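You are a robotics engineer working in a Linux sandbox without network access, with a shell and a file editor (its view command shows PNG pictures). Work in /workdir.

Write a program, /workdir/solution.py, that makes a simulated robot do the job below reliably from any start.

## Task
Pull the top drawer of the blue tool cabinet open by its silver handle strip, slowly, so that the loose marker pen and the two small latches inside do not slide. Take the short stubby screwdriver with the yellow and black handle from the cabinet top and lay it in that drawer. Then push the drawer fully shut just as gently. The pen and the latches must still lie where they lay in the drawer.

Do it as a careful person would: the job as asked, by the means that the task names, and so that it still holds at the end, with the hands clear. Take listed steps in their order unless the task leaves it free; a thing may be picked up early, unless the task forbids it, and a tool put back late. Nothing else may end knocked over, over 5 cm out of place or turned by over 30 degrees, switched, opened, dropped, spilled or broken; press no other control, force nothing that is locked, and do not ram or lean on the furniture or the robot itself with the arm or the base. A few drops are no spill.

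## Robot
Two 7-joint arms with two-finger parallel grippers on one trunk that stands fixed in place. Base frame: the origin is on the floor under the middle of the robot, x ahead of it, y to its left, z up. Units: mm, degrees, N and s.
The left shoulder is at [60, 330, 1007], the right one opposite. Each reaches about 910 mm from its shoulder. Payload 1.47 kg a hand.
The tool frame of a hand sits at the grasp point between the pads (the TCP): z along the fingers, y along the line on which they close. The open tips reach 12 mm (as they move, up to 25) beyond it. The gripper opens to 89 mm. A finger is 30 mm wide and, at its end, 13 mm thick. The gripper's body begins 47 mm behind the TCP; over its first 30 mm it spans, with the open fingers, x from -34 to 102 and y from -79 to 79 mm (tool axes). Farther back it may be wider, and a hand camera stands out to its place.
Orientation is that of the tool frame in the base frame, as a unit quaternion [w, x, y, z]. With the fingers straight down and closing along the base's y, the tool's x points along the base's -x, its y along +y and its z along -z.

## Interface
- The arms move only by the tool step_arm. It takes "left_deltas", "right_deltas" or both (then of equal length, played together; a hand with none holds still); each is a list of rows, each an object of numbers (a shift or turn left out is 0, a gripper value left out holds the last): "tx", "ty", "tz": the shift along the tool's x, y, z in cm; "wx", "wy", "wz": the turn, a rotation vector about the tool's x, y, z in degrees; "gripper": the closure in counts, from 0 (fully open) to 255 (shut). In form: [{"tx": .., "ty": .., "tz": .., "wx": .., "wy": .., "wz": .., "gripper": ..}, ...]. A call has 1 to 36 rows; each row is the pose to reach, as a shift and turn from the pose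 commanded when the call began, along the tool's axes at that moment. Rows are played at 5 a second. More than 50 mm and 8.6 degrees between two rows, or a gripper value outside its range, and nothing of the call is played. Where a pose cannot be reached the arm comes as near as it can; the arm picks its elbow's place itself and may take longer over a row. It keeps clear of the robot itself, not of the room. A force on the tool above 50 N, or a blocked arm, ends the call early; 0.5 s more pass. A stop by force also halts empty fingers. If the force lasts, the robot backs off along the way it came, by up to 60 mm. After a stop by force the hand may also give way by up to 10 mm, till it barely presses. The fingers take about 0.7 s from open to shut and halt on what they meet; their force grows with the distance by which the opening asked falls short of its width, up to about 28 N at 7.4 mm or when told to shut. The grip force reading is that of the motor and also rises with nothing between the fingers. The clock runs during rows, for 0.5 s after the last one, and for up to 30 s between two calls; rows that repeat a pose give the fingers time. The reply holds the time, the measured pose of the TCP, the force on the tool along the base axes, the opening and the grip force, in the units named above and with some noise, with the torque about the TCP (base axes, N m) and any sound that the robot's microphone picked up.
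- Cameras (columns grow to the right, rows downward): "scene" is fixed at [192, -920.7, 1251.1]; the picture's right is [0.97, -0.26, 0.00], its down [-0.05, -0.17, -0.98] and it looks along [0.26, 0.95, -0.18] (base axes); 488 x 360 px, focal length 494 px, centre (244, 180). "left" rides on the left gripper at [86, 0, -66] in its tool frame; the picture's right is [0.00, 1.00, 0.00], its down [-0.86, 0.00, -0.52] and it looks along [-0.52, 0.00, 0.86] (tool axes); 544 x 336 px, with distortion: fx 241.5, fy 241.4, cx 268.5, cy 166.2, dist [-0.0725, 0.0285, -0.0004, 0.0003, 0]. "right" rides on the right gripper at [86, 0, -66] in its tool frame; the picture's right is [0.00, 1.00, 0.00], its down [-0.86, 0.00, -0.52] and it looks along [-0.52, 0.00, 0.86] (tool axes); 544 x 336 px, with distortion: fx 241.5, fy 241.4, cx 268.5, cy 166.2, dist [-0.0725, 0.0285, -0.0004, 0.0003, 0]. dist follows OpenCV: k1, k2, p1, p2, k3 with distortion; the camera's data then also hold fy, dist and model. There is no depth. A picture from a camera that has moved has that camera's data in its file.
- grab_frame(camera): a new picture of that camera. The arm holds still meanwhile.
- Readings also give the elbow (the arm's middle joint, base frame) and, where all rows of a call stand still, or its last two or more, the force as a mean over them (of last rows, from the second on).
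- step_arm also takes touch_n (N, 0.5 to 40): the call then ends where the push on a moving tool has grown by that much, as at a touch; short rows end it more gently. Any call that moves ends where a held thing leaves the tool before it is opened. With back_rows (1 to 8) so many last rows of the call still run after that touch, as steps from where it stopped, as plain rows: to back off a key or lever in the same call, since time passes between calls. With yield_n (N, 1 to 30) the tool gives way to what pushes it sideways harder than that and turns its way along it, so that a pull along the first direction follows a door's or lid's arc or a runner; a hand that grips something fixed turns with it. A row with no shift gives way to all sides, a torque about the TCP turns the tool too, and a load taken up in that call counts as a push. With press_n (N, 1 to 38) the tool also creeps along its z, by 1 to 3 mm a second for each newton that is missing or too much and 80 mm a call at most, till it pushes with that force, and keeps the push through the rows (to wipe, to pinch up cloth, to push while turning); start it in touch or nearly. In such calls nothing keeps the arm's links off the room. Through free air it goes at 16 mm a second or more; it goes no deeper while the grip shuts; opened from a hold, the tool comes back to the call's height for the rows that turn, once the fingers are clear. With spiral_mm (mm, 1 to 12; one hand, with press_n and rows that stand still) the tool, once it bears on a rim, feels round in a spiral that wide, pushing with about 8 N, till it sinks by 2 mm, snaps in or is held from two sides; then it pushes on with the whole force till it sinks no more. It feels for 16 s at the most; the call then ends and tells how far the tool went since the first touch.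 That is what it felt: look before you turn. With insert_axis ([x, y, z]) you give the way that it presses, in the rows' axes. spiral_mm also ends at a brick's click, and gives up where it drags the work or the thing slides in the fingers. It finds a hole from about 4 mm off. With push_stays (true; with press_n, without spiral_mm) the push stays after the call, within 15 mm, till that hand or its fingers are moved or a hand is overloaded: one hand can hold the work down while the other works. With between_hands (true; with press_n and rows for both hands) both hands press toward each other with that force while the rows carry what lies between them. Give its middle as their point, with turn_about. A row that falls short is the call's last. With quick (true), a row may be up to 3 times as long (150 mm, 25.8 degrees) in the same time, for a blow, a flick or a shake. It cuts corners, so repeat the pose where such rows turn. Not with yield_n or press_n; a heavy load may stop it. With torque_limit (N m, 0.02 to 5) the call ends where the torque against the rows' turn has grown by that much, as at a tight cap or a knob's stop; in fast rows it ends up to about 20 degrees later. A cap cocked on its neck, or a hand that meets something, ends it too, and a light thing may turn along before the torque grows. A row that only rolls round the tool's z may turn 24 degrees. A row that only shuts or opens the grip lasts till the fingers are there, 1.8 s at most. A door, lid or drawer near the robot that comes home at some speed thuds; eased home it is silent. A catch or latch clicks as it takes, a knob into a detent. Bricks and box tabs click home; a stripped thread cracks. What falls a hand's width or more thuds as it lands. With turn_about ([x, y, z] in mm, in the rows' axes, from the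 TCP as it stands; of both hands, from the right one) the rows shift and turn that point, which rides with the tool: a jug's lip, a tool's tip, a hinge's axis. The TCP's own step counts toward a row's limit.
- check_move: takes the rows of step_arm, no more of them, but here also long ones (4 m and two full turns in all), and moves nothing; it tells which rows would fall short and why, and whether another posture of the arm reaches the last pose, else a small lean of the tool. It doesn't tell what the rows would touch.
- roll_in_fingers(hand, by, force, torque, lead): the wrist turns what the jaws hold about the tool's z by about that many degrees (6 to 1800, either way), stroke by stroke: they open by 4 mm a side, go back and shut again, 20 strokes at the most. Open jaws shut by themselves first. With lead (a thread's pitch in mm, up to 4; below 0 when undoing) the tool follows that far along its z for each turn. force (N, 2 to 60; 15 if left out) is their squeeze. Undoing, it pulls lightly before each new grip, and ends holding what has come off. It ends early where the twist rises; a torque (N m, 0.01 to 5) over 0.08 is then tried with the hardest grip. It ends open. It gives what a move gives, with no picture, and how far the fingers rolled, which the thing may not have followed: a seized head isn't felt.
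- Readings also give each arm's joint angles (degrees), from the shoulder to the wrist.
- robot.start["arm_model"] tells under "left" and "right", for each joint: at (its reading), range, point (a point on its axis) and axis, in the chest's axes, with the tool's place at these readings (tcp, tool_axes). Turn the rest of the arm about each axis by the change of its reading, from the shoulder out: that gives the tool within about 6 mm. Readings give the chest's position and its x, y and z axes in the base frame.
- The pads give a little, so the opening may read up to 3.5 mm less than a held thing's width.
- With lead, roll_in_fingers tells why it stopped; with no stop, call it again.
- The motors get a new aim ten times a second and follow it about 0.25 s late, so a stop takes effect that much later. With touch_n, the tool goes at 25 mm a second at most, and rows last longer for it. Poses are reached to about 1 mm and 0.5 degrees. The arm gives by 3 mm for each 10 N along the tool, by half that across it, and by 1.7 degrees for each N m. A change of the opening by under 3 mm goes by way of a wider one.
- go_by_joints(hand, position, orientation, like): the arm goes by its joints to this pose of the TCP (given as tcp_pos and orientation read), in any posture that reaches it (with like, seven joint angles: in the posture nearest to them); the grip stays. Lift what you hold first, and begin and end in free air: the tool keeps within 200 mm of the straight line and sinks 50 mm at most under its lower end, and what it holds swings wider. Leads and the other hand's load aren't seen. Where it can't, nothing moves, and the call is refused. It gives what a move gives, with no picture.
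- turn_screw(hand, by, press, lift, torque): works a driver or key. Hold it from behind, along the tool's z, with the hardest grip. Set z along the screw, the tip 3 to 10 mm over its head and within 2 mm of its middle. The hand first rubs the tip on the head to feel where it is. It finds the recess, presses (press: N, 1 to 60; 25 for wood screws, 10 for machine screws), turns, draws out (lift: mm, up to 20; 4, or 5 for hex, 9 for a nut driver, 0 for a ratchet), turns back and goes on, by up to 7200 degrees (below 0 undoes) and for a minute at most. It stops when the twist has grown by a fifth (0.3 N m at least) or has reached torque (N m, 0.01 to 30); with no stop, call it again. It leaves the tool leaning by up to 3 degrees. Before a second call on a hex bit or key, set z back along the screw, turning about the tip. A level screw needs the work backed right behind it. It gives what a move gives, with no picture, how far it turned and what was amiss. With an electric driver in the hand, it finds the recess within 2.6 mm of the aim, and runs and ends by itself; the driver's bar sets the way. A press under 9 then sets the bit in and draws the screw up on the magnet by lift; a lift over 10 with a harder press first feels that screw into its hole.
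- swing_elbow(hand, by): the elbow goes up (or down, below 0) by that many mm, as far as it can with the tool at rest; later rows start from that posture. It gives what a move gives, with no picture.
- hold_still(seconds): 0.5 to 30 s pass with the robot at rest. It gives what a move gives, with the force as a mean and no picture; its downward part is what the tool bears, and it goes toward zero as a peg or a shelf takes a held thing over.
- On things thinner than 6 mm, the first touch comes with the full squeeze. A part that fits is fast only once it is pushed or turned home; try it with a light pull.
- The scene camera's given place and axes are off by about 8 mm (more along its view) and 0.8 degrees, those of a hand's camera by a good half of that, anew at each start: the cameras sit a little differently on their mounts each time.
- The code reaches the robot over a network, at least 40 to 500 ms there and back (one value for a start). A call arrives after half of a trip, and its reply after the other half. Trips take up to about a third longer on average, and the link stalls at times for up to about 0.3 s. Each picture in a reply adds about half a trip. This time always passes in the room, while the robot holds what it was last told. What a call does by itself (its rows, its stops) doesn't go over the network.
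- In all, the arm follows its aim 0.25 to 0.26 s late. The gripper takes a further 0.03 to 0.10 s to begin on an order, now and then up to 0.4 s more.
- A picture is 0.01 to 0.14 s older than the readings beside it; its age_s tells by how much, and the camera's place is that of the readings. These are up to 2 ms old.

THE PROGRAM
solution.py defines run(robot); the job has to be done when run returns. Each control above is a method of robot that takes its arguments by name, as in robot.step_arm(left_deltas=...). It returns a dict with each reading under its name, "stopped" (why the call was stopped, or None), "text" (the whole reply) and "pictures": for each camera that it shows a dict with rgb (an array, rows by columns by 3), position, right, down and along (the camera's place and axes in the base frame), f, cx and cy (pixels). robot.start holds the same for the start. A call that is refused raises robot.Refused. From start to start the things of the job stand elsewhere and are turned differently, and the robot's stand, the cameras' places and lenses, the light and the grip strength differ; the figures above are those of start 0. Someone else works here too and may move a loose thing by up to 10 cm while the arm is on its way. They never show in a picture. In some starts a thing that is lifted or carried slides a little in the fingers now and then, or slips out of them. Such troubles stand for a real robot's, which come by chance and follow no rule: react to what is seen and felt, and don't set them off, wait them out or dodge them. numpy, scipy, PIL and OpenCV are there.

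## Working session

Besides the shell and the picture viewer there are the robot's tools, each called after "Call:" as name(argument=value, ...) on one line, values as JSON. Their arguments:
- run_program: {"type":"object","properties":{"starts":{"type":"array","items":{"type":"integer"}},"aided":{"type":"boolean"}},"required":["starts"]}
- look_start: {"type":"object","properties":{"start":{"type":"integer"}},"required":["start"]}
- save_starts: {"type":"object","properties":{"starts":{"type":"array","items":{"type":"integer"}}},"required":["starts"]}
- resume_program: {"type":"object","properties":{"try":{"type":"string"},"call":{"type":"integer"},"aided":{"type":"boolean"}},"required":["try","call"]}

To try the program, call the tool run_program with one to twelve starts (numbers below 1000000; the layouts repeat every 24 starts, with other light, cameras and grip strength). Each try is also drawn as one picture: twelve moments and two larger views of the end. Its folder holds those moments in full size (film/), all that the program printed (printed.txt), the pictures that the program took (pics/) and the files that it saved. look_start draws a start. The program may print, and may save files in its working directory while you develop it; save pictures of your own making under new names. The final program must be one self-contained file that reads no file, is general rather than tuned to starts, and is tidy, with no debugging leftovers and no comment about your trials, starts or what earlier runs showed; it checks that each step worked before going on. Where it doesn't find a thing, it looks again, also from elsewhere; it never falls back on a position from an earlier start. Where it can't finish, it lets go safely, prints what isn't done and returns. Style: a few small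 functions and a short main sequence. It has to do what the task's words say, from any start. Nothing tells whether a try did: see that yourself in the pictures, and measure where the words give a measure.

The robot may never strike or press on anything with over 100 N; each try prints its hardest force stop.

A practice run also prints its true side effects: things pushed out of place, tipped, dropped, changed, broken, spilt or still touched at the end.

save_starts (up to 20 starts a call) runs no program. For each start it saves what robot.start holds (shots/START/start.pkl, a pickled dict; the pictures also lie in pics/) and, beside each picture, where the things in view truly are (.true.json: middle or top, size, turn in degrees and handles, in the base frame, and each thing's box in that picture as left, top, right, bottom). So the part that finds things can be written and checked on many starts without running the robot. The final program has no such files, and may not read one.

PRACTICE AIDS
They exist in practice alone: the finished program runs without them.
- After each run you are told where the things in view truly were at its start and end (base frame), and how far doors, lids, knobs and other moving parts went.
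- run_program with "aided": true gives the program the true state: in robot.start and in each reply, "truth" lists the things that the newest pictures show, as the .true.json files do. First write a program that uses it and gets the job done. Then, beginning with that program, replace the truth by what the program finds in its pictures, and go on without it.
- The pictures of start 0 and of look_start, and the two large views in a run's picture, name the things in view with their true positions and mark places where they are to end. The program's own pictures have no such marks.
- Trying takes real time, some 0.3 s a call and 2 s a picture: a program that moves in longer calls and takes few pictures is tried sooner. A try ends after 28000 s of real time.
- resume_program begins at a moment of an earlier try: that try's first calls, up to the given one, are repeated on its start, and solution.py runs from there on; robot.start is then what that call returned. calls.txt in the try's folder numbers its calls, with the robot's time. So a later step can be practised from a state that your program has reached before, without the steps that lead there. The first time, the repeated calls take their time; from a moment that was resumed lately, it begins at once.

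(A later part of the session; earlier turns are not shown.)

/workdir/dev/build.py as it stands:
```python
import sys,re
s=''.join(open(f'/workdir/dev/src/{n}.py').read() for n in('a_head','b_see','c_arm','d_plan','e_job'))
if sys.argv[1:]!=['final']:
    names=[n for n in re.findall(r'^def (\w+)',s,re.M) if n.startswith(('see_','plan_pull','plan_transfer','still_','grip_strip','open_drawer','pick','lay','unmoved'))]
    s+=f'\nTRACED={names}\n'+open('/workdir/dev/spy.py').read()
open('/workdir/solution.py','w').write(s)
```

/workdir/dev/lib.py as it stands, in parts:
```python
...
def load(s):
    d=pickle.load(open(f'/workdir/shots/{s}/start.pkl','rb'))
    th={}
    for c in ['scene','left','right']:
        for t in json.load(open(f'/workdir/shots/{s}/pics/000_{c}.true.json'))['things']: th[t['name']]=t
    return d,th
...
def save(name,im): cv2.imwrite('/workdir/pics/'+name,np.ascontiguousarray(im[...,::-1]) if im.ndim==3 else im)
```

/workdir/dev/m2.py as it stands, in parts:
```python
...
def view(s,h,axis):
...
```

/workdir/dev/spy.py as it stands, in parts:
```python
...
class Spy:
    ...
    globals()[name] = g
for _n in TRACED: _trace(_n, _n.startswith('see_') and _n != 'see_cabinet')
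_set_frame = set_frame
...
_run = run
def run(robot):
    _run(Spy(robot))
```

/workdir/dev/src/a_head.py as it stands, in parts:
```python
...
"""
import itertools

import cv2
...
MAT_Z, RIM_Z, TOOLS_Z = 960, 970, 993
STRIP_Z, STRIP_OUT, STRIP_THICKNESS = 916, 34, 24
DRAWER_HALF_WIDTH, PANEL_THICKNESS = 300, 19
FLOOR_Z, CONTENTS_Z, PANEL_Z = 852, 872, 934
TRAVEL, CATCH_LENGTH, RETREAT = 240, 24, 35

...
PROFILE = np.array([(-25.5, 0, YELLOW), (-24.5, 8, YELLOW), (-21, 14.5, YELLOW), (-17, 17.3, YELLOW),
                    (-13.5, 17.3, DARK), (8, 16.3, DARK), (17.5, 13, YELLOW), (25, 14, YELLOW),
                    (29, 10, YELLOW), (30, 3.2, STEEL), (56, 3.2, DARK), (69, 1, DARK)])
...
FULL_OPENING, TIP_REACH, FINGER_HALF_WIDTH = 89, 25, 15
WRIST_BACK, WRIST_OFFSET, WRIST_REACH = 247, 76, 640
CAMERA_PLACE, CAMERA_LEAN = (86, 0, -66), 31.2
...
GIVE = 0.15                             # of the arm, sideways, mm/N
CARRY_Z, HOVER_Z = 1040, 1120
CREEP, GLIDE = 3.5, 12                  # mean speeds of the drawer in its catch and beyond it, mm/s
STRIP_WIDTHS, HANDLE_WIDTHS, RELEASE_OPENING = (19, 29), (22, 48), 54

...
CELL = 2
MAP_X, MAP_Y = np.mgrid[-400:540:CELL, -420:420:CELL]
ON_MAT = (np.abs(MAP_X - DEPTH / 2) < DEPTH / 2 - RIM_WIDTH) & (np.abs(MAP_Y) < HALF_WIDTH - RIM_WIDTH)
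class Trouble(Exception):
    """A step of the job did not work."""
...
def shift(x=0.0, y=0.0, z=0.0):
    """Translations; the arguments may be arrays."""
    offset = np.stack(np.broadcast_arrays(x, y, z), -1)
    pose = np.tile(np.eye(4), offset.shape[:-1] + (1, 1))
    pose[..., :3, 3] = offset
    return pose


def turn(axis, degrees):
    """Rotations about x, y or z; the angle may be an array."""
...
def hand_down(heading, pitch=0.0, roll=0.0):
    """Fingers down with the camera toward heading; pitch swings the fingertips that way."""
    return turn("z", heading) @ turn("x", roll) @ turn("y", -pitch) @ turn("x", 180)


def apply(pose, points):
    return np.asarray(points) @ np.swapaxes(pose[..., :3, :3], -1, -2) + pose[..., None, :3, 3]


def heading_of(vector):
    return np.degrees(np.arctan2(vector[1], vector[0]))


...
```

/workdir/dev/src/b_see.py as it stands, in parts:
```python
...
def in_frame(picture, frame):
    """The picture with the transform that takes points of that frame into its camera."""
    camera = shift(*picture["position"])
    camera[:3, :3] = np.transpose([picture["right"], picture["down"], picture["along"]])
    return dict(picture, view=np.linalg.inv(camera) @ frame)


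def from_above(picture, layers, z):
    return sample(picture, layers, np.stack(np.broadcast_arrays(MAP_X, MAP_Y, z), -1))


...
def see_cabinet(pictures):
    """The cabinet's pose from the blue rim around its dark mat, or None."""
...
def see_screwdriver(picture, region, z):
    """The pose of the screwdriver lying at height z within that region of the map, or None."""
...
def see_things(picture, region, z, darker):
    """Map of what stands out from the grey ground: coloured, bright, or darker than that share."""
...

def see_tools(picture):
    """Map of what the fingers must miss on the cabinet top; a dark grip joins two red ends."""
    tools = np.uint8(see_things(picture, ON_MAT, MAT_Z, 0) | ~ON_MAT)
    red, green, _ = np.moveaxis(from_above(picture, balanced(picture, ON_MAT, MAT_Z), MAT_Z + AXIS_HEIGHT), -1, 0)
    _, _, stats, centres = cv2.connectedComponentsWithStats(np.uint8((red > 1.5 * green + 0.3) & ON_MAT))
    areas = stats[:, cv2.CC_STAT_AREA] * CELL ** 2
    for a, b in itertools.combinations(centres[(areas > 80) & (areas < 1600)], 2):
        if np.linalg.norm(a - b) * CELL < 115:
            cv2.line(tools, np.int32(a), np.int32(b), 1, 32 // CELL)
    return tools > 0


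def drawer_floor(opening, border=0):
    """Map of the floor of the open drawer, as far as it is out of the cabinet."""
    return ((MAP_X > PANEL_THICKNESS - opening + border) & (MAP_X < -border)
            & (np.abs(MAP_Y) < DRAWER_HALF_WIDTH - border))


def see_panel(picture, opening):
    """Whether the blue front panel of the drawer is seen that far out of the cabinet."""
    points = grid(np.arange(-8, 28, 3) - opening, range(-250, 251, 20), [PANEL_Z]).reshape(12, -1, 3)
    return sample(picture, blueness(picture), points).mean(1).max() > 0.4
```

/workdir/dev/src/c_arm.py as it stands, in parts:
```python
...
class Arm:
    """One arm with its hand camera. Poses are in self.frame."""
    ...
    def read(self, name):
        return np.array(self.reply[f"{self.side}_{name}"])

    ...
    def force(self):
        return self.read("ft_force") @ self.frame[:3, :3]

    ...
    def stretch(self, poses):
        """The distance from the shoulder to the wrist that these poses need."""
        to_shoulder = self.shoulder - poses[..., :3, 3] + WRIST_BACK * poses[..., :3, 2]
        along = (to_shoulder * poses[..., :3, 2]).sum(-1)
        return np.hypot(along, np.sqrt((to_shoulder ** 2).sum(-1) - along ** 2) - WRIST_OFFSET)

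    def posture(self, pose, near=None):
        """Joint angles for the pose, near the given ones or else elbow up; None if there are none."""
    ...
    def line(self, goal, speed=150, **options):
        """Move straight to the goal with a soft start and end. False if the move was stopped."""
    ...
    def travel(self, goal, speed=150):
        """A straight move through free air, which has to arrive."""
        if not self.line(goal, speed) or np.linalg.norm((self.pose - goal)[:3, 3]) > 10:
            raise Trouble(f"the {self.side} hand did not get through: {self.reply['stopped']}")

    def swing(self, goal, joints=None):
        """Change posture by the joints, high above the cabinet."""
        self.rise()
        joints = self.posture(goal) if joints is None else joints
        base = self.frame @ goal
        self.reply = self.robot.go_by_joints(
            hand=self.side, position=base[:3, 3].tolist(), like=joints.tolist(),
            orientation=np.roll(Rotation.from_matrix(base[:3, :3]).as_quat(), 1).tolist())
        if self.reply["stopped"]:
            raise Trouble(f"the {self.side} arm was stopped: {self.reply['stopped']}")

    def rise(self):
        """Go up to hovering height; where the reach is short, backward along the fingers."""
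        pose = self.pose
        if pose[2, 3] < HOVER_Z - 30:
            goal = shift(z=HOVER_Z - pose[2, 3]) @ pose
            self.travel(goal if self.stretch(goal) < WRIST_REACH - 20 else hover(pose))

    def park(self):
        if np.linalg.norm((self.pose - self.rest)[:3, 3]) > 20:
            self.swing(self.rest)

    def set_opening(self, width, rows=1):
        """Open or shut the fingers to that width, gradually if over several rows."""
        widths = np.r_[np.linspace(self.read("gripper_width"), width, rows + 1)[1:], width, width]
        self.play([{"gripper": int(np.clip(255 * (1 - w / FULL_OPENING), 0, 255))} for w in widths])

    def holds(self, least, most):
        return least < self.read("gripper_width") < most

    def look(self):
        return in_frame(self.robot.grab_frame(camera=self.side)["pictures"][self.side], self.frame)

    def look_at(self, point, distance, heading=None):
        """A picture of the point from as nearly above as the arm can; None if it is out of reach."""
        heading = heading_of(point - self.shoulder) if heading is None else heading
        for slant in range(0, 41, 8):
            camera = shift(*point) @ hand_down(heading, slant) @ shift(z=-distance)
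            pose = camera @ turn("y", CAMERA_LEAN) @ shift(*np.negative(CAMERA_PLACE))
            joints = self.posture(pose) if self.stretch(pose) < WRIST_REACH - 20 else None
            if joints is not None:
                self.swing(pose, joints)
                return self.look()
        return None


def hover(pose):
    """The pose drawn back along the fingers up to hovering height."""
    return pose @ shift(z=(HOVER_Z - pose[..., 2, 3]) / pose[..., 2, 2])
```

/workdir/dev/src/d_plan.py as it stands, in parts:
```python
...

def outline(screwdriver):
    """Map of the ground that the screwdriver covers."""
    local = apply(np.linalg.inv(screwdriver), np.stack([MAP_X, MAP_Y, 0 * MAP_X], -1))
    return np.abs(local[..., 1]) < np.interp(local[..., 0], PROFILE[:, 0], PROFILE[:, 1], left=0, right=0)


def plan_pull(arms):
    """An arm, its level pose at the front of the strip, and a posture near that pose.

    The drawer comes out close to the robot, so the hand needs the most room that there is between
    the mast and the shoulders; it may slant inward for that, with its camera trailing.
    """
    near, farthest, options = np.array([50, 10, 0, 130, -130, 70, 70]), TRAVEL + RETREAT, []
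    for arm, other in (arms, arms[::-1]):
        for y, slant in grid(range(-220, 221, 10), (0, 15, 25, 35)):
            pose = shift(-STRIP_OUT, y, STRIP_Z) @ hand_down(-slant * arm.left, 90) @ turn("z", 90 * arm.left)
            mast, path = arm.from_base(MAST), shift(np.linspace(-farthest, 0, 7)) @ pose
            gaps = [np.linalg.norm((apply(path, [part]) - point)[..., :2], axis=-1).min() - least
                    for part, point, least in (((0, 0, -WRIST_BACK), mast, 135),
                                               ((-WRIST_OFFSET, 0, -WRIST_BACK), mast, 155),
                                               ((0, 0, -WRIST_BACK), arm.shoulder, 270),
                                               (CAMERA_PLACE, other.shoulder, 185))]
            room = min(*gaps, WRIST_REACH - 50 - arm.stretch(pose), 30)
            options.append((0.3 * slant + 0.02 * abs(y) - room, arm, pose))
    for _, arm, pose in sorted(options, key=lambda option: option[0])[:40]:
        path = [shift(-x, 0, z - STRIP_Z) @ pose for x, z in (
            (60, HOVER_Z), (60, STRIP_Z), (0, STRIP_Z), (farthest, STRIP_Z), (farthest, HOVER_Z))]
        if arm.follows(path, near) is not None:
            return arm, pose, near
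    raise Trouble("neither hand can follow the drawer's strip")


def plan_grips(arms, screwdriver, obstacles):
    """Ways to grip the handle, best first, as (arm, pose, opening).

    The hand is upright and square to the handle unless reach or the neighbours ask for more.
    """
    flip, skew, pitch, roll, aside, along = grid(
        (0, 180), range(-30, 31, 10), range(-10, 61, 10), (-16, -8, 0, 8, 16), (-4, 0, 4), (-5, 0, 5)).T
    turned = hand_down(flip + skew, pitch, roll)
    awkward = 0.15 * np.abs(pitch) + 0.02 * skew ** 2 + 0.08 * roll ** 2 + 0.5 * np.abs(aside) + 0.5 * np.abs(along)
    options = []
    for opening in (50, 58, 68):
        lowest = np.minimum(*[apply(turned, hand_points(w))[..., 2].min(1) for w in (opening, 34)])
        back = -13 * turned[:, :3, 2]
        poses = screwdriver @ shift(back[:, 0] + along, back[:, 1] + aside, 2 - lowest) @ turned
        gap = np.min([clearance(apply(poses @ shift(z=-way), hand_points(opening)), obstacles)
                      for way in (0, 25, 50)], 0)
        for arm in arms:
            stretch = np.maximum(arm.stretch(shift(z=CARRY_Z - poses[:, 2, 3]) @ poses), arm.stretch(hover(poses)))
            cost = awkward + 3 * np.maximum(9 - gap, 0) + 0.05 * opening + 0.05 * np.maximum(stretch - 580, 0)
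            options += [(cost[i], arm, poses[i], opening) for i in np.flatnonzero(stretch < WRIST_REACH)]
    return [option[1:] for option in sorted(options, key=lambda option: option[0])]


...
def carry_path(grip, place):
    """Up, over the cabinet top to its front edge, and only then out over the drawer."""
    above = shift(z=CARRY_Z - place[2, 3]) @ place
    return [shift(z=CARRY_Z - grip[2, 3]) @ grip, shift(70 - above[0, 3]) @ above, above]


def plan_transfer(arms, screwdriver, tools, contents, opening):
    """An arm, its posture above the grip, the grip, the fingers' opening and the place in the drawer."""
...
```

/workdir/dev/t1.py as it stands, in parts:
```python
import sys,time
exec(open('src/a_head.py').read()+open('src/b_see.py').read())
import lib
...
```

View /workdir/runs/011_start1/film.png

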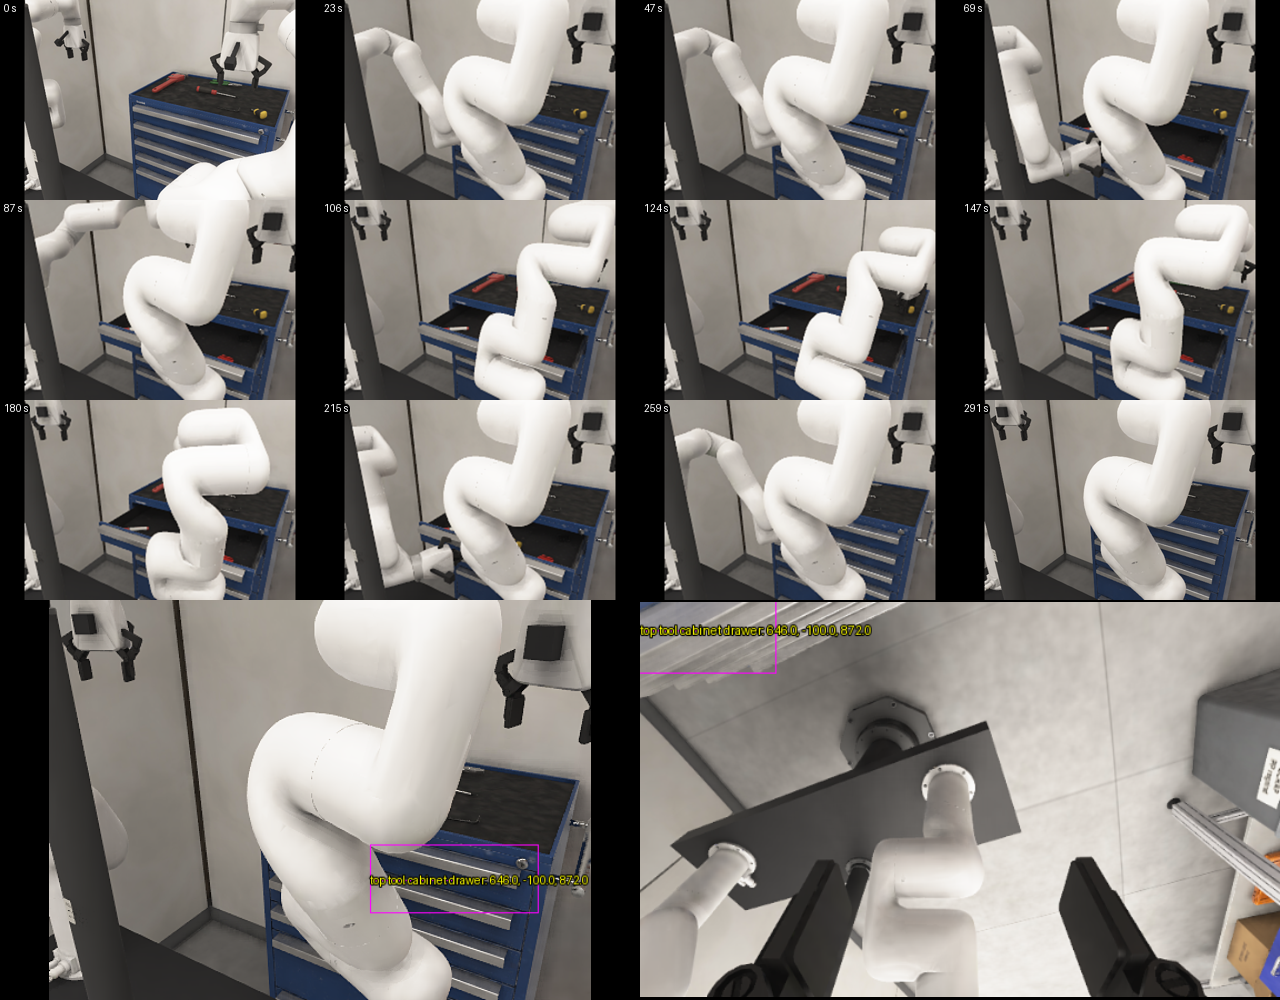

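```bash
cd /workdir; cut -c1-230 runs/011_start4/log.txt | sed -n '26,75p'; cd dev; python3 -c "
import lib
d,th=lib.load(4); print(th['stubby screwdriver'])"
cat > maps.py <<'E'
import sys,gzip,pickle,glob
exec(''.join(open(f'/workdir/dev/src/{n}.py').read() for n in('a_head','b_see')))
import lib
def calls(run,name): return [(f,)+pickle.load(gzip.open(f))[1:] for f in sorted(glob.glob(f'/workdir/runs/{run}/call_*_{name}.pkl.gz'))]
def overlay(p,z,m,gain=2.0):
    im=np.uint8(np.clip(from_above(p,p['rgb'],z)*gain,0,255)).copy()
    e=m&~ndimage.binary_erosion(m); im[e]=(0,255,0); return im[::-1,::-1]
if __name__=='__main__':
    out=[]
    for run in sys.argv[1:]:
        row=[]
        cs=[c for c in calls(run,'see_things') if c[1][2]==FLOOR_Z]
        for f,a,r in (cs[0],cs[-1]): row.append(overlay(a[0],FLOOR_Z+10,see_things(*a))[240:420,40:380])
        f,a,r=calls(run,'see_tools')[-1]
        t=overlay(a[0],MAT_Z+10,see_tools(*a))[20:290,20:400]
        row=[np.vstack(row),cv2.resize(t,None,fx=4/3,fy=4/3)]
        out.append(np.hstack(row))
    im=np.vstack(out); lib.save('maps.png',cv2.resize(im,None,fx=1.4,fy=1.4) if len(out)<3 else im)
E
python3 maps.py 011_start1 011_start4
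```

```text
20 t76.2 open_drawer/leave_strip/set_opening r [248.9, 73.9, 1120.8] F [-0.8, -0.4, 0.0] w 88.6 q [69, -28, 20, 150, -99, 62, 38]  
   > frame [565.7  -6.3] 0.1
   > open_drawer 239.50033402899464 0.2s
21 t78.6 stow_screwdriver/look_in_drawer/look_at/swing r [396.7, -6.8, 1131.2] F [0.7, 0.5, -0.3] w 88.6 q [50, -18, 4, 117, -26, 64, 62]  
22 stow_screwdriver/look_in_drawer/look_at/look grab_frame ['stopped', 'text', 'taken', 'truth', 'pictures']
      truth [('inet drawer', [458.0, 0.0, 872.0], 238.4), ('screwdriver', [626.0, 105.0, 976.0], 31.0), ('latch', [460.0, -130.0, 859.0], -7.0), ('latch', [609.0, -232.0, 859.0], 148.0), ('marker pen', [404.0, 43.0, 861.0], -60.0)
   > see_panel True 0.0s
   > see_screwdriver None 0.2s
   > see_things arr(470, 420) 0.1s
23 t80.9 stow_screwdriver/look_on_top/look_at/swing r [616.0, -5.9, 1236.6] F [0.5, 0.1, -0.1] w 88.6 q [40, 8, -3, 82, -33, 55, 48]  
24 stow_screwdriver/look_on_top/look_at/look grab_frame ['stopped', 'text', 'taken', 'truth', 'pictures']
      truth [('inet drawer', [458.0, 0.0, 872.0], 238.4), ('screwdriver', [626.0, 105.0, 976.0], 31.0), ('latch', [460.0, -130.0, 859.0], -7.0)]
   > see_screwdriver <[ 34.3 106.6 960. ] x[88. 48.  0.] z[  0.   0. 100.]> 0.7s
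25 t84.2 look_on_top/alone/park/swing r [279.4, -419.7, 1267.1] F [-0.3, -0.3, -0.3] w 88.6 q [-22, -31, 0, 93, 0, 118, -2]  
26 t86.7 stow_screwdriver/look_on_top/look_at/swing l [563.1, 115.2, 1128.8] F [0.1, 0.9, -0.3] w 88.7 q [18, -10, 5, 113, 1, 45, -1]  
27 stow_screwdriver/look_on_top/look_at/look grab_frame ['stopped', 'text', 'taken', 'truth', 'pictures']
      truth [('inet drawer', [458.0, 0.0, 872.0], 238.4), ('screwdriver', [626.0, 105.0, 976.0], 31.0), ('latch', [460.0, -130.0, 859.0], -7.0), ('marker pen', [404.0, 43.0, 861.0], -60.0)]
   > see_screwdriver <[ 45.9 100.6 960. ] x[86. 51.  0.] z[  0.   0. 100.]> 0.8s
   > see_things arr(470, 420) 0.1s
   > see_tools arr(470, 420) 0.2s
   > plan_transfer (left, [ 22.7  34.1  -0.   44.1   0.  101.9  43.3], <[ 50.2 103.1 986.1] x[94. 35.  0.] z[   0.   -0. -100.]>, 58, <[-115.   164.4  878.1] x[64. 77.  0.] z[   0.   -0. -100.]>) 2.4s
28 t92.8 stow_screwdriver/g/pick/swing l [615.8, 96.7, 1119.9] F [0.3, -0.6, 0.5] w 88.7 q [24, 34, -2, 45, 1, 101, 43]  
29 t94.5 pick/travel/line l [615.0, 96.7, 1046.7] F [-0.4, -0.6, 0.1] w 88.7 q [24, 27, -2, 68, 1, 86, 43]  
30 pick/g/still_there/look grab_frame 
      truth [('inet drawer', [458.0, 0.0, 872.0], 238.4), ('screwdriver', [626.0, 105.0, 976.0], 31.0), ('latch', [460.0, -130.0, 859.0], -7.0), ('marker pen', [404.0, 43.0, 861.0], -60.0)]
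   > see_screwdriver <[ 43.9 102.7 960. ] x[87. 50.  0.] z[  0.   0. 100.]> 0.5s
   > still_there True 0.6s
31 t97.2 g/pick/set_opening l [615.1, 96.6, 1046.9] F [-0.6, 0.2, -0.2] w 57.8 q [24, 27, -2, 68, 1, 86, 43]  
32 t101.7 g/pick/line l [615.9, 96.8, 985.6] F [-0.4, 0.3, 1.4] w 57.8 q [24, 26, -2, 79, 1, 75, 43]  
33 pick/g/still_there/look grab_frame 
      truth [('inet drawer', [458.0, 0.0, 872.0], 238.4), ('screwdriver', [626.0, 105.0, 976.0], 31.0), ('latch', [460.0, -130.0, 859.0], -7.0), ('marker pen', [404.0, 43.0, 861.0], -60.0)]
   > see_screwdriver <[ 41.6 101.  960. ] x[85. 53.  0.] z[  0.   0. 100.]> 0.5s
   > still_there True 0.6s
34 t106.1 g/pick/set_opening l [616.2, 97.3, 985.7] F [-0.3, -0.1, -0.1] w 36.1 q [24, 26, -2, 79, 1, 75, 42]  
   > pick True 1.2s
35 t108.0 g/lay/line l [615.3, 97.2, 1039.5] F [0.2, -0.2, -1.2] w 36.1 q [24, 26, -2, 70, 1, 83, 43]  
36 t110.3 g/lay/line l [635.6, 158.0, 1039.9] F [1.2, -0.6, -0.5] w 36.1 q [22, 26, -8, 70, 4, 84, 65]  
37 t114.3 g/lay/line l [451.0, 157.4, 1039.8] F [-0.8, 0.3, -0.6] w 36.1 q [28, -10, -4, 116, -1, 74, 75]  
38 t117.6 g/lay/line l [450.2, 159.1, 912.7] F [1.0, 0.3, -1.3] w 36.1 q [27, -4, -3, 131, 0, 53, 75]  
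39 t122.0 lay/set_down/line l [449.7, 158.4, 877.9] F [0.5, -0.5, -0.3] w 36.1 q [27, -1, -3, 134, 0, 47, 75] STOP stopped in row 18 (left hand): the force on the tool changed by as much as was asked; the  
40 t124.2 lay/set_down/set_opening l [449.7, 158.4, 877.9] F [-0.5, 0.1, 0.1] w 42.5 q [27, -1, -3, 134, 0, 47, 75]  
41 t125.7 lay/set_down/set_opening l [449.6, 158.2, 877.9] F [-0.2, -0.8, -0.1] w 54.3 q [27, -1, -3, 134, 0, 47, 75]  
42 t127.8 set_down/travel/line l [449.9, 157.9, 917.4] F [0.1, 0.5, 0.4] w 54.3 q [26, -5, -3, 131, 0, 54, 75]  
43 t130.4 rise/travel/line l [449.9, 158.9, 1121.1] F [-0.3, 0.1, 0.2] w 54.3 q [25, -9, -1, 102, 0, 88, 75]  
44 t132.1 lay/set_down/set_opening l [449.9, 158.9, 1121.0] F [-0.8, 0.9, 0.5] w 89.1 q [25, -9, -1, 102, 0, 88, 75]  
   > lay True 0.1s
45 t133.8 stow_screwdriver/look_in_drawer/look_at/swing l [396.6, -6.7, 1131.5] F [0.7, -0.4, -0.5] w 89.1 q [47, -16, 8, 115, -26, 64, 63]  
46 stow_screwdriver/look_in_drawer/look_at/look grab_frame 
      truth [('inet drawer', [458.0, 0.0, 872.0], 238.4), ('screwdriver', [455.0, 170.0, 869.0], 59.0), ('latch', [460.0, -130.0, 859.0], -7.0), ('latch', [609.0, -232.0, 859.0], 148.0), ('marker pen', [404.0, 43.0, 861.0], -60.0)
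   > see_panel True 0.0s
{'name': 'stubby screwdriver', 'centre': [626.0, 105.0, 976.0], 'size': [95.0, 36.0, 33.0], 'yaw': 31.0, 'tilt': 0, 'foot_top_z': [960.0, 993.0], 'handles': [[604.0, 91.0, 976.0]], 'box': [367, 227, 388, 239]}
```

View /workdir/pics/maps.png

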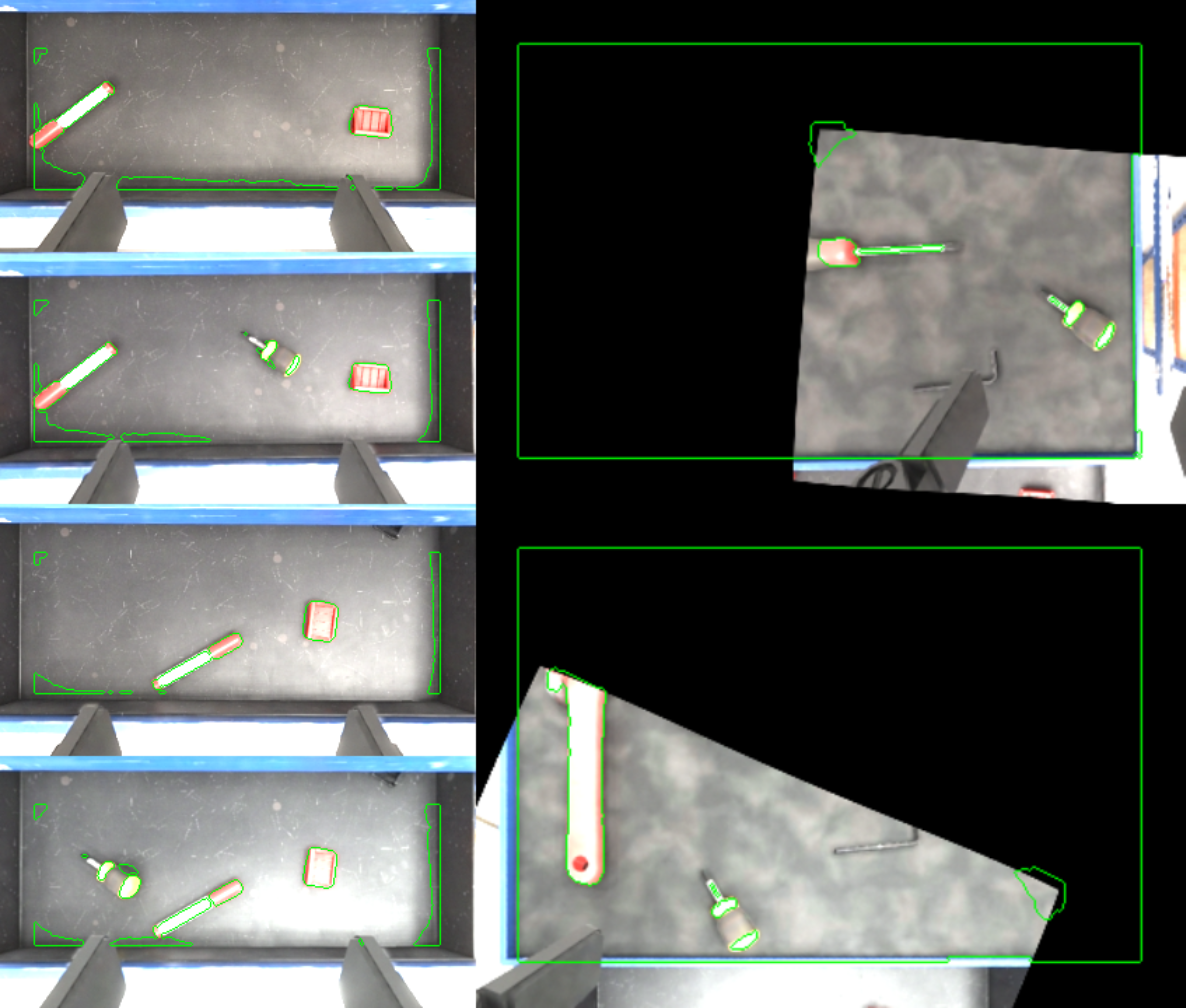

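```bash
cd /workdir/dev; python3 - <<'E'
p='src/c_arm.py'; s=open(p).read()
a=s.index('    def look_at'); b=s.index('def hover')
s=s[:a]+'''    def look_at(self, point, height, heading=None, least_slant=0):
        """A picture of the point from that much higher, as steep as can be; None if out of reach."""
        heading = heading_of(point - self.shoulder) if heading is None else heading
        for slant in range(least_slant, 46, 5):
            camera = shift(*point) @ hand_down(heading, slant) @ shift(z=-height / np.cos(np.radians(slant)))
            pose = camera @ turn("y", CAMERA_LEAN) @ shift(*np.negative(CAMERA_PLACE))
            joints = self.posture(pose) if self.stretch(pose) < WRIST_REACH - 20 else None
            if joints is not None:
                self.swing(pose, joints)
                return self.look()
        return None


'''+s[b:]
a=s.index('    def swing'); b=s.index('    def rise')
s=s[:a]+'''    def swing(self, goal, near=None):
        """Go by the joints, high above the cabinet, into a posture near the given one."""
        self.rise()
        joints, base = self.posture(goal, near), self.frame @ goal
        if joints is None:
            raise Trouble(f"the {self.side} arm has no posture for its next move")
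        self.reply = self.robot.go_by_joints(
            hand=self.side, position=base[:3, 3].tolist(), like=joints.tolist(),
            orientation=np.roll(Rotation.from_matrix(base[:3, :3]).as_quat(), 1).tolist())
        if self.reply["stopped"]:
            raise Trouble(f"the {self.side} arm was stopped: {self.reply['stopped']}")

'''+s[b:]
open(p,'w').write(s)

p='src/d_plan.py'; s=open(p).read()
s=s.replace("back[:, 1] + aside, 2 - lowest)","back[:, 1] + aside, TIP_HEIGHT - lowest)")
s=s.replace("""            cost = awkward + 3 * np.maximum(9 - gap, 0) + 0.05 * opening + 0.05 * np.maximum(stretch - 580, 0)
""","""            cost = (awkward + 3 * np.maximum(8 - gap, 0) + 0.7 * np.maximum(14 - gap, 0) + 0.05 * opening
                    + 0.05 * np.maximum(stretch - 580, 0))
""")
open(p,'w').write(s)
p='src/a_head.py'; s=open(p).read()
s=s.replace("CARRY_Z, HOVER_Z = 1040, 1120\n","CARRY_Z, HOVER_Z = 1040, 1120\nTIP_HEIGHT = 6                          # the fingertips stay above flat things on the mat\n")
open(p,'w').write(s)

p='src/b_see.py'; s=open(p).read()
a=s.index('def drawer_floor'); b=s.index('def see_panel')
s=s[:a]+'''def drawer_floor(opening, border=0, inside=0):
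    """Map of the floor of the open drawer, up to that far inside of the cabinet."""
    return ((MAP_X > PANEL_THICKNESS - opening + border) & (MAP_X < inside - border)
            & (np.abs(MAP_Y) < DRAWER_HALF_WIDTH - border))


'''+s[b:]
open(p,'w').write(s)
E
cat > src/e_job.py <<'E'
# ---------------------------------------------------------------- the drawer

def set_frame(arms, frame):
    for arm in arms:
        arm.frame = frame


def alone(arms, arm):
    """That arm, with the other one out of its way."""
    for other in arms:
        if other is not arm:
            other.park()
    return arm


def find_cabinet(robot, arms):
    """Make the cabinet's frame that of the arms, looking from other places if it is not in view."""
    frame = see_cabinet([in_frame(robot.start["pictures"][arm.side], np.eye(4)) for arm in arms])
    for heading in (0, 30, -30):
        if frame is None:
            for arm in arms:
                arm.swing(shift(330, 200 * arm.left, 1280) @ hand_down(heading, 50))
            frame = see_cabinet([arm.look() for arm in arms])
    if frame is None:
        raise Trouble("the cabinet was not found")
    set_frame(arms, frame)


def grip_strip(arm, pose, near, doubt):
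    """Feel for the front of the strip, from doubt before the pose on, and pinch it; returns its x."""
    lead = np.abs(pose[0, :3]) @ (FINGER_HALF_WIDTH, 0, TIP_REACH)
    before = shift(-lead - doubt) @ pose
    arm.swing(shift(z=HOVER_Z - STRIP_Z) @ before, near)
    for _ in range(3):
        arm.travel(before, 100)
        arm.set_opening(0)
        if not arm.line(shift(doubt + 30) @ before, 9, touch_n=2):
            touched = shift(arm.pose[0, 3] - pose[0, 3]) @ pose
            arm.travel(shift(-5) @ touched, 30)
            arm.set_opening(STRIP_OPENING)
            if arm.line(shift(STRIP_BITE) @ touched, 20, touch_n=8):
                arm.set_opening(STRIP_WIDTHS[1])
                arm.set_opening(0, rows=6)
                if arm.holds(*STRIP_WIDTHS):
                    return touched[0, 3] + lead
                arm.set_opening(STRIP_OPENING)
    raise Trouble("the drawer's strip could not be gripped")


def slide_drawer(arm, goal, speed):
    """Slide the held drawer till the hand is at that x, relieving the runners between strokes."""
    start = arm.pose[0, 3]
    for x in np.linspace(start, goal, int(abs(goal - start) / (6.5 * speed)) + 2)[1:]:
        arrived = arm.line(shift(x - arm.pose[0, 3], *GIVE * arm.force[1:]) @ arm.pose, speed)
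        if not arrived or not arm.holds(*STRIP_WIDTHS):
            raise Trouble(f"the drawer did not slide: {arm.reply['stopped'] or 'the strip left the fingers'}")


def leave_strip(arm):
    arm.set_opening(STRIP_WIDTHS[1], rows=3)
    arm.set_opening(STRIP_OPENING)
    arm.travel(shift(-RETREAT) @ arm.pose, 40)
    arm.rise()
    arm.set_opening(FULL_OPENING)


def open_drawer(arms, arm, pose, near):
    """Pull the drawer out; the touch and the runners correct the frame. Returns how far it is open."""
    front = grip_strip(arm, pose, near, 30)
    set_frame(arms, arm.frame @ shift(front + STRIP_OUT))
    start = arm.pose
    slide_drawer(arm, start[0, 3] - CATCH_LENGTH, CREEP)
    slide_drawer(arm, start[0, 3] - TRAVEL, GLIDE)
    way = (start - arm.pose)[:3, 3]
    leave_strip(arm)
    set_frame(arms, arm.frame @ shift(y=start[1, 3]) @ turn("z", heading_of(way)) @ shift(y=-start[1, 3]))
    return np.linalg.norm(way[:2])


def shut_drawer(arm, pose, near, opening):
    """Push the drawer in, hold it back against its catch, and ease it on till it bears on its stop."""
    front = grip_strip(arm, shift(-opening) @ pose, near, 10)
    home = arm.pose[0, 3] - front - STRIP_OUT
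    slide_drawer(arm, home - CATCH_LENGTH, GLIDE)
    slide_drawer(arm, home - 8, CREEP)
    for _ in range(16):
        arm.line(shift(2) @ arm.pose, CREEP)
        if arm.force[0] < -8:
            break
    bears, left_open = arm.force[0] < -8, home - arm.pose[0, 3]
    arm.line(shift(-3) @ arm.pose, CREEP)
    leave_strip(arm)
    if left_open > 3 or not bears:
        raise Trouble("the drawer did not come to its stop")


# ---------------------------------------------------------------- the screwdriver

def look_in_drawer(arm, opening, slant=10):
    """A picture of the open drawer, and the screwdriver's pose if it lies in there."""
    for y in (0, 60, -60):
        picture = arm.look_at(np.array([-opening / 2, y, FLOOR_Z]), 380, 0, slant)
        if picture is not None and see_panel(picture, opening):
            x, _, z = np.linalg.inv(picture["view"])[:3, 3]
            in_view = drawer_floor(opening, inside=x * (PANEL_Z - FLOOR_Z) / (PANEL_Z - z))
            return picture, see_screwdriver(picture, in_view, FLOOR_Z)
    raise Trouble("the drawer is not seen open")


def look_on_top(arms, arm, expected):
    """A close picture of the screwdriver on the cabinet top, and its pose; else None for both."""
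    def nearest(point):
        return alone(arms, min(arms, key=lambda one: np.linalg.norm(one.shoulder - point)))

    for y in (None, 0, 180, -180):
        if y is not None:
            middle = np.array([170, y, MAT_Z])
            picture = (nearest(middle) if y else alone(arms, arm)).look_at(middle, 400, 0)
            expected = picture and see_screwdriver(picture, ON_MAT, MAT_Z)
        if expected is not None:
            picture = nearest(expected[:3, 3]).look_at(expected[:3, 3], 270)
            found = picture and see_screwdriver(picture, ON_MAT, MAT_Z)
            if found is not None:
                return picture, found
    return None, None


def displacement(arm, screwdriver):
    """The small shift by which the screwdriver is now seen off that pose; None if it is gone."""
    seen = see_screwdriver(arm.look(), ON_MAT, MAT_Z)
    if seen is None or seen[:3, 0] @ screwdriver[:3, 0] < np.cos(np.radians(20)):
        return None
    offset = (seen - screwdriver)[:3, 3]
    return shift(*offset) if np.linalg.norm(offset) < 15 else None


def pick(arm, near, grip, width, screwdriver):
    """Grip the handle. False, with the hand drawn back, if it has been moved or was missed."""
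    arm.swing(hover(grip), near)
    arm.travel(grip @ shift(z=-60))
    correction = displacement(arm, screwdriver)
    if correction is not None:
        grip = correction @ grip
        arm.set_opening(width)
        arm.travel(grip @ shift(z=-45), 60)
        arm.line(grip, 15, touch_n=4)
        if arm.pose[2, 3] < grip[2, 3] + 5 and displacement(arm, correction @ screwdriver) is not None:
            arm.set_opening(0, rows=8)
            if arm.holds(*HANDLE_WIDTHS):
                return True
            arm.set_opening(width)
        arm.travel(grip @ shift(z=-60), 60)
    arm.set_opening(FULL_OPENING)
    return False


def set_down(arm, lowest):
    """Lower the hand till something bears its load, let go and rise."""
    arm.line(shift(z=lowest - arm.pose[2, 3]) @ arm.pose, 10, touch_n=2.5)
    arm.set_opening(arm.read("gripper_width") + 6, rows=4)
    arm.set_opening(RELEASE_OPENING, rows=2)
    arm.travel(shift(z=40) @ arm.pose, 40)
    arm.rise()
    arm.set_opening(FULL_OPENING)


def lay(arm, place):
    """Carry the screwdriver to its place and set it down, unless it slips out on the way."""
    for pose in (*carry_path(arm.pose, place), shift(z=35) @ place):
        arrived = arm.line(pose, 70)
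        if not arm.holds(*HANDLE_WIDTHS):
            print("The screwdriver slipped out of the fingers.")
            arm.rise()
            arm.set_opening(FULL_OPENING)
            return
        if not arrived or np.linalg.norm((arm.pose - pose)[:3, 3]) > 10:
            raise Trouble(f"the carry did not get through: {arm.reply['stopped']}")
    set_down(arm, place[2, 3] - 8)


def stow_screwdriver(arms, arm, opening):
    """Move the screwdriver into the open drawer, going on till it is seen to lie there."""
    first, stowed = drawer, _ = look_in_drawer(arm, opening)
    screwdriver = None
    for _ in range(8):
        top, screwdriver = look_on_top(arms, arm, screwdriver)
        if screwdriver is None:
            drawer, stowed = look_in_drawer(alone(arms, arm), opening, 30)
        else:
            arm, near, grip, width, place = plan_transfer(
                arms, screwdriver, see_tools(top, screwdriver), see_contents(drawer, opening), opening)
            if pick(alone(arms, arm), near, grip, width, screwdriver):
                lay(arm, place)
                drawer, stowed = look_in_drawer(arm, opening)
        if stowed is not None:
            return same_contents(first, drawer, opening)
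        if screwdriver is None:
            raise Trouble("the screwdriver was not found")
    raise Trouble("the screwdriver could not be moved")


# ---------------------------------------------------------------- the job

def let_go(arm):
    """Free the hand without dropping or dragging anything, and draw it back."""
    if arm.pose[2, 3] < RIM_Z and abs(arm.pose[2, 2]) < 0.2:
        leave_strip(arm)
    elif arm.holds(*HANDLE_WIDTHS):
        set_down(arm, FLOOR_Z)
    arm.park()


def run(robot):
    arms = [Arm(robot, "left"), Arm(robot, "right")]
    to_do = ["open the drawer", "lay the screwdriver in it", "shut the drawer"]
    try:
        find_cabinet(robot, arms)
        puller, pose, near = plan_pull(arms)
        opening = open_drawer(arms, alone(arms, puller), pose, near)
        to_do.pop(0)
        if not stow_screwdriver(arms, puller, opening):
            to_do.append("keep the pen and the latches where they lay")
        to_do.pop(0)
        shut_drawer(alone(arms, puller), pose, near, opening)
        to_do.pop(0)
    except (Trouble, robot.Refused) as trouble:
        print(f"Stopped: {trouble}.")
    for arm in arms:
        with contextlib.suppress(Trouble, robot.Refused):
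            let_go(arm)
    print(f"Not done: {'; '.join(to_do)}." if to_do else "Done.")
E
python3 - <<'E'
p='/workdir/dev/src/a_head.py'; s=open(p).read()
s=s.replace("import itertools\n","import contextlib\nimport itertools\n")
s=s.replace("TRAVEL, CATCH_LENGTH, RETREAT = 240, 24, 35","TRAVEL, CATCH_LENGTH = 240, 24")
s=s.replace("STRIP_Z, STRIP_OUT, STRIP_THICKNESS = 916, 34, 24","STRIP_Z, STRIP_OUT = 916, 34")
s=s.replace("STRIP_WIDTHS, HANDLE_WIDTHS, RELEASE_OPENING = (19, 29), (22, 48), 54","STRIP_WIDTHS, STRIP_OPENING, STRIP_BITE, RETREAT = (19, 29), 52, 25, 35\nHANDLE_WIDTHS, RELEASE_OPENING = (22, 48), 54")
open(p,'w').write(s)
p='/workdir/dev/src/e_job.py'; s=open(p).read()
s=s.replace("""    first, stowed = drawer, _ = look_in_drawer(arm, opening)
    screwdriver = None
""","""    first, stowed = look_in_drawer(arm, opening)
    drawer, screwdriver = first, None
""")
open(p,'w').write(s)
p='/workdir/dev/src/b_see.py'; s=open(p).read()
s=s.replace('''def see_tools(picture):
    """Map of what the fingers must miss on the cabinet top; a dark grip joins two red ends."""''','''def outline(screwdriver):
    """Map of the ground that the screwdriver covers."""
    local = apply(np.linalg.inv(screwdriver), np.stack([MAP_X, MAP_Y, 0 * MAP_X], -1))
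    return np.abs(local[..., 1]) < np.interp(local[..., 0], PROFILE[:, 0], PROFILE[:, 1], left=0, right=0)


def see_tools(picture, screwdriver):
    """Map of the rim and the other tools on the cabinet top; a dark grip joins two red ends."""''')
s=s.replace("    return tools > 0\n","    return (tools > 0) & ~(ON_MAT & ndimage.binary_dilation(outline(screwdriver), iterations=3))\n")
s=s.replace('''def see_panel''','''def see_contents(picture, opening, darker=0.7):
    return see_things(picture, drawer_floor(opening, 8), FLOOR_Z, darker)


def same_contents(before, after, opening):
    """Whether the light and coloured things in the drawer are still seen in their places."""
    then, now = (see_contents(picture, opening, 0) for picture in (before, after))
    return (then & ~ndimage.binary_dilation(now, iterations=14 // CELL)).sum() * CELL ** 2 < 200


def see_panel''')
open(p,'w').write(s)
p='/workdir/dev/src/d_plan.py'; s=open(p).read()
a=s.index('def outline'); b=s.index('def plan_pull'); s=s[:a]+s[b:]
open(p,'w').write(s)
p='/workdir/dev/build.py'; s=open(p).read()
s=s.replace("'still_','grip_strip','open_drawer','pick','lay','unmoved'","'displacement','grip_strip','open_drawer','pick','same_','best_fit'").replace("if n.startswith","if n!='see_things' and n.startswith")
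open(p,'w').write(s)
p='/workdir/dev/spy.py'; s=open(p).read()
s=s.replace("_n != 'see_cabinet'","_n not in ('see_cabinet', 'see_panel')")
s=s.replace("    _run(Spy(robot))","    _run(Spy(robot))")
open(p,'w').write(s)
E
python3 build.py; python3 -m pyflakes ../solution.py 2>&1 | head; python3 t2.py 0 2 5 12 18 23 | grep grip
```

```text
python3.13: No module named pyflakes
    grip left [  6.  13.  -1.  80.  17.  75. -56.] w 68 off [-4.  0. 34.] tilt 20 skew 0 roll 0 stretch 533 place [-115.    4.  886.] -103 2.0
    grip right [-12.  37.   0.  42.  20. 101. -87.] w 68 off [-4.  0. 34.] tilt 20 skew 0 roll 0 stretch 582 place [-117. -180.  886.] 79 1.7
    grip left [   2.   17.   -2.   90.   66.   55. -100.] w 68 off [-11.  -3.  35.] tilt 60 skew 10 roll -8 stretch 626 place [-116.  -53.  887.] -108 1.5
    grip right [  8.   6.  -2. 106.  69.  38. -87.] w 68 off [11. -2. 31.] tilt 60 skew -10 roll 0 stretch 605 place [-106.  -43.  883.] 78 1.4
    grip right [ 41.  37.  -0.  56. -50.  80.  85.] w 68 off [-10.  -0.  33.] tilt 50 skew 0 roll 0 stretch 620 place [ -96. -119.  885.] -69 1.5
    grip right [  1.  35.   0.  58.  50.  82. -87.] w 68 off [-10.   0.  33.] tilt 50 skew 0 roll 0 stretch 609 place [-105.   70.  885.] 83 1.6
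```

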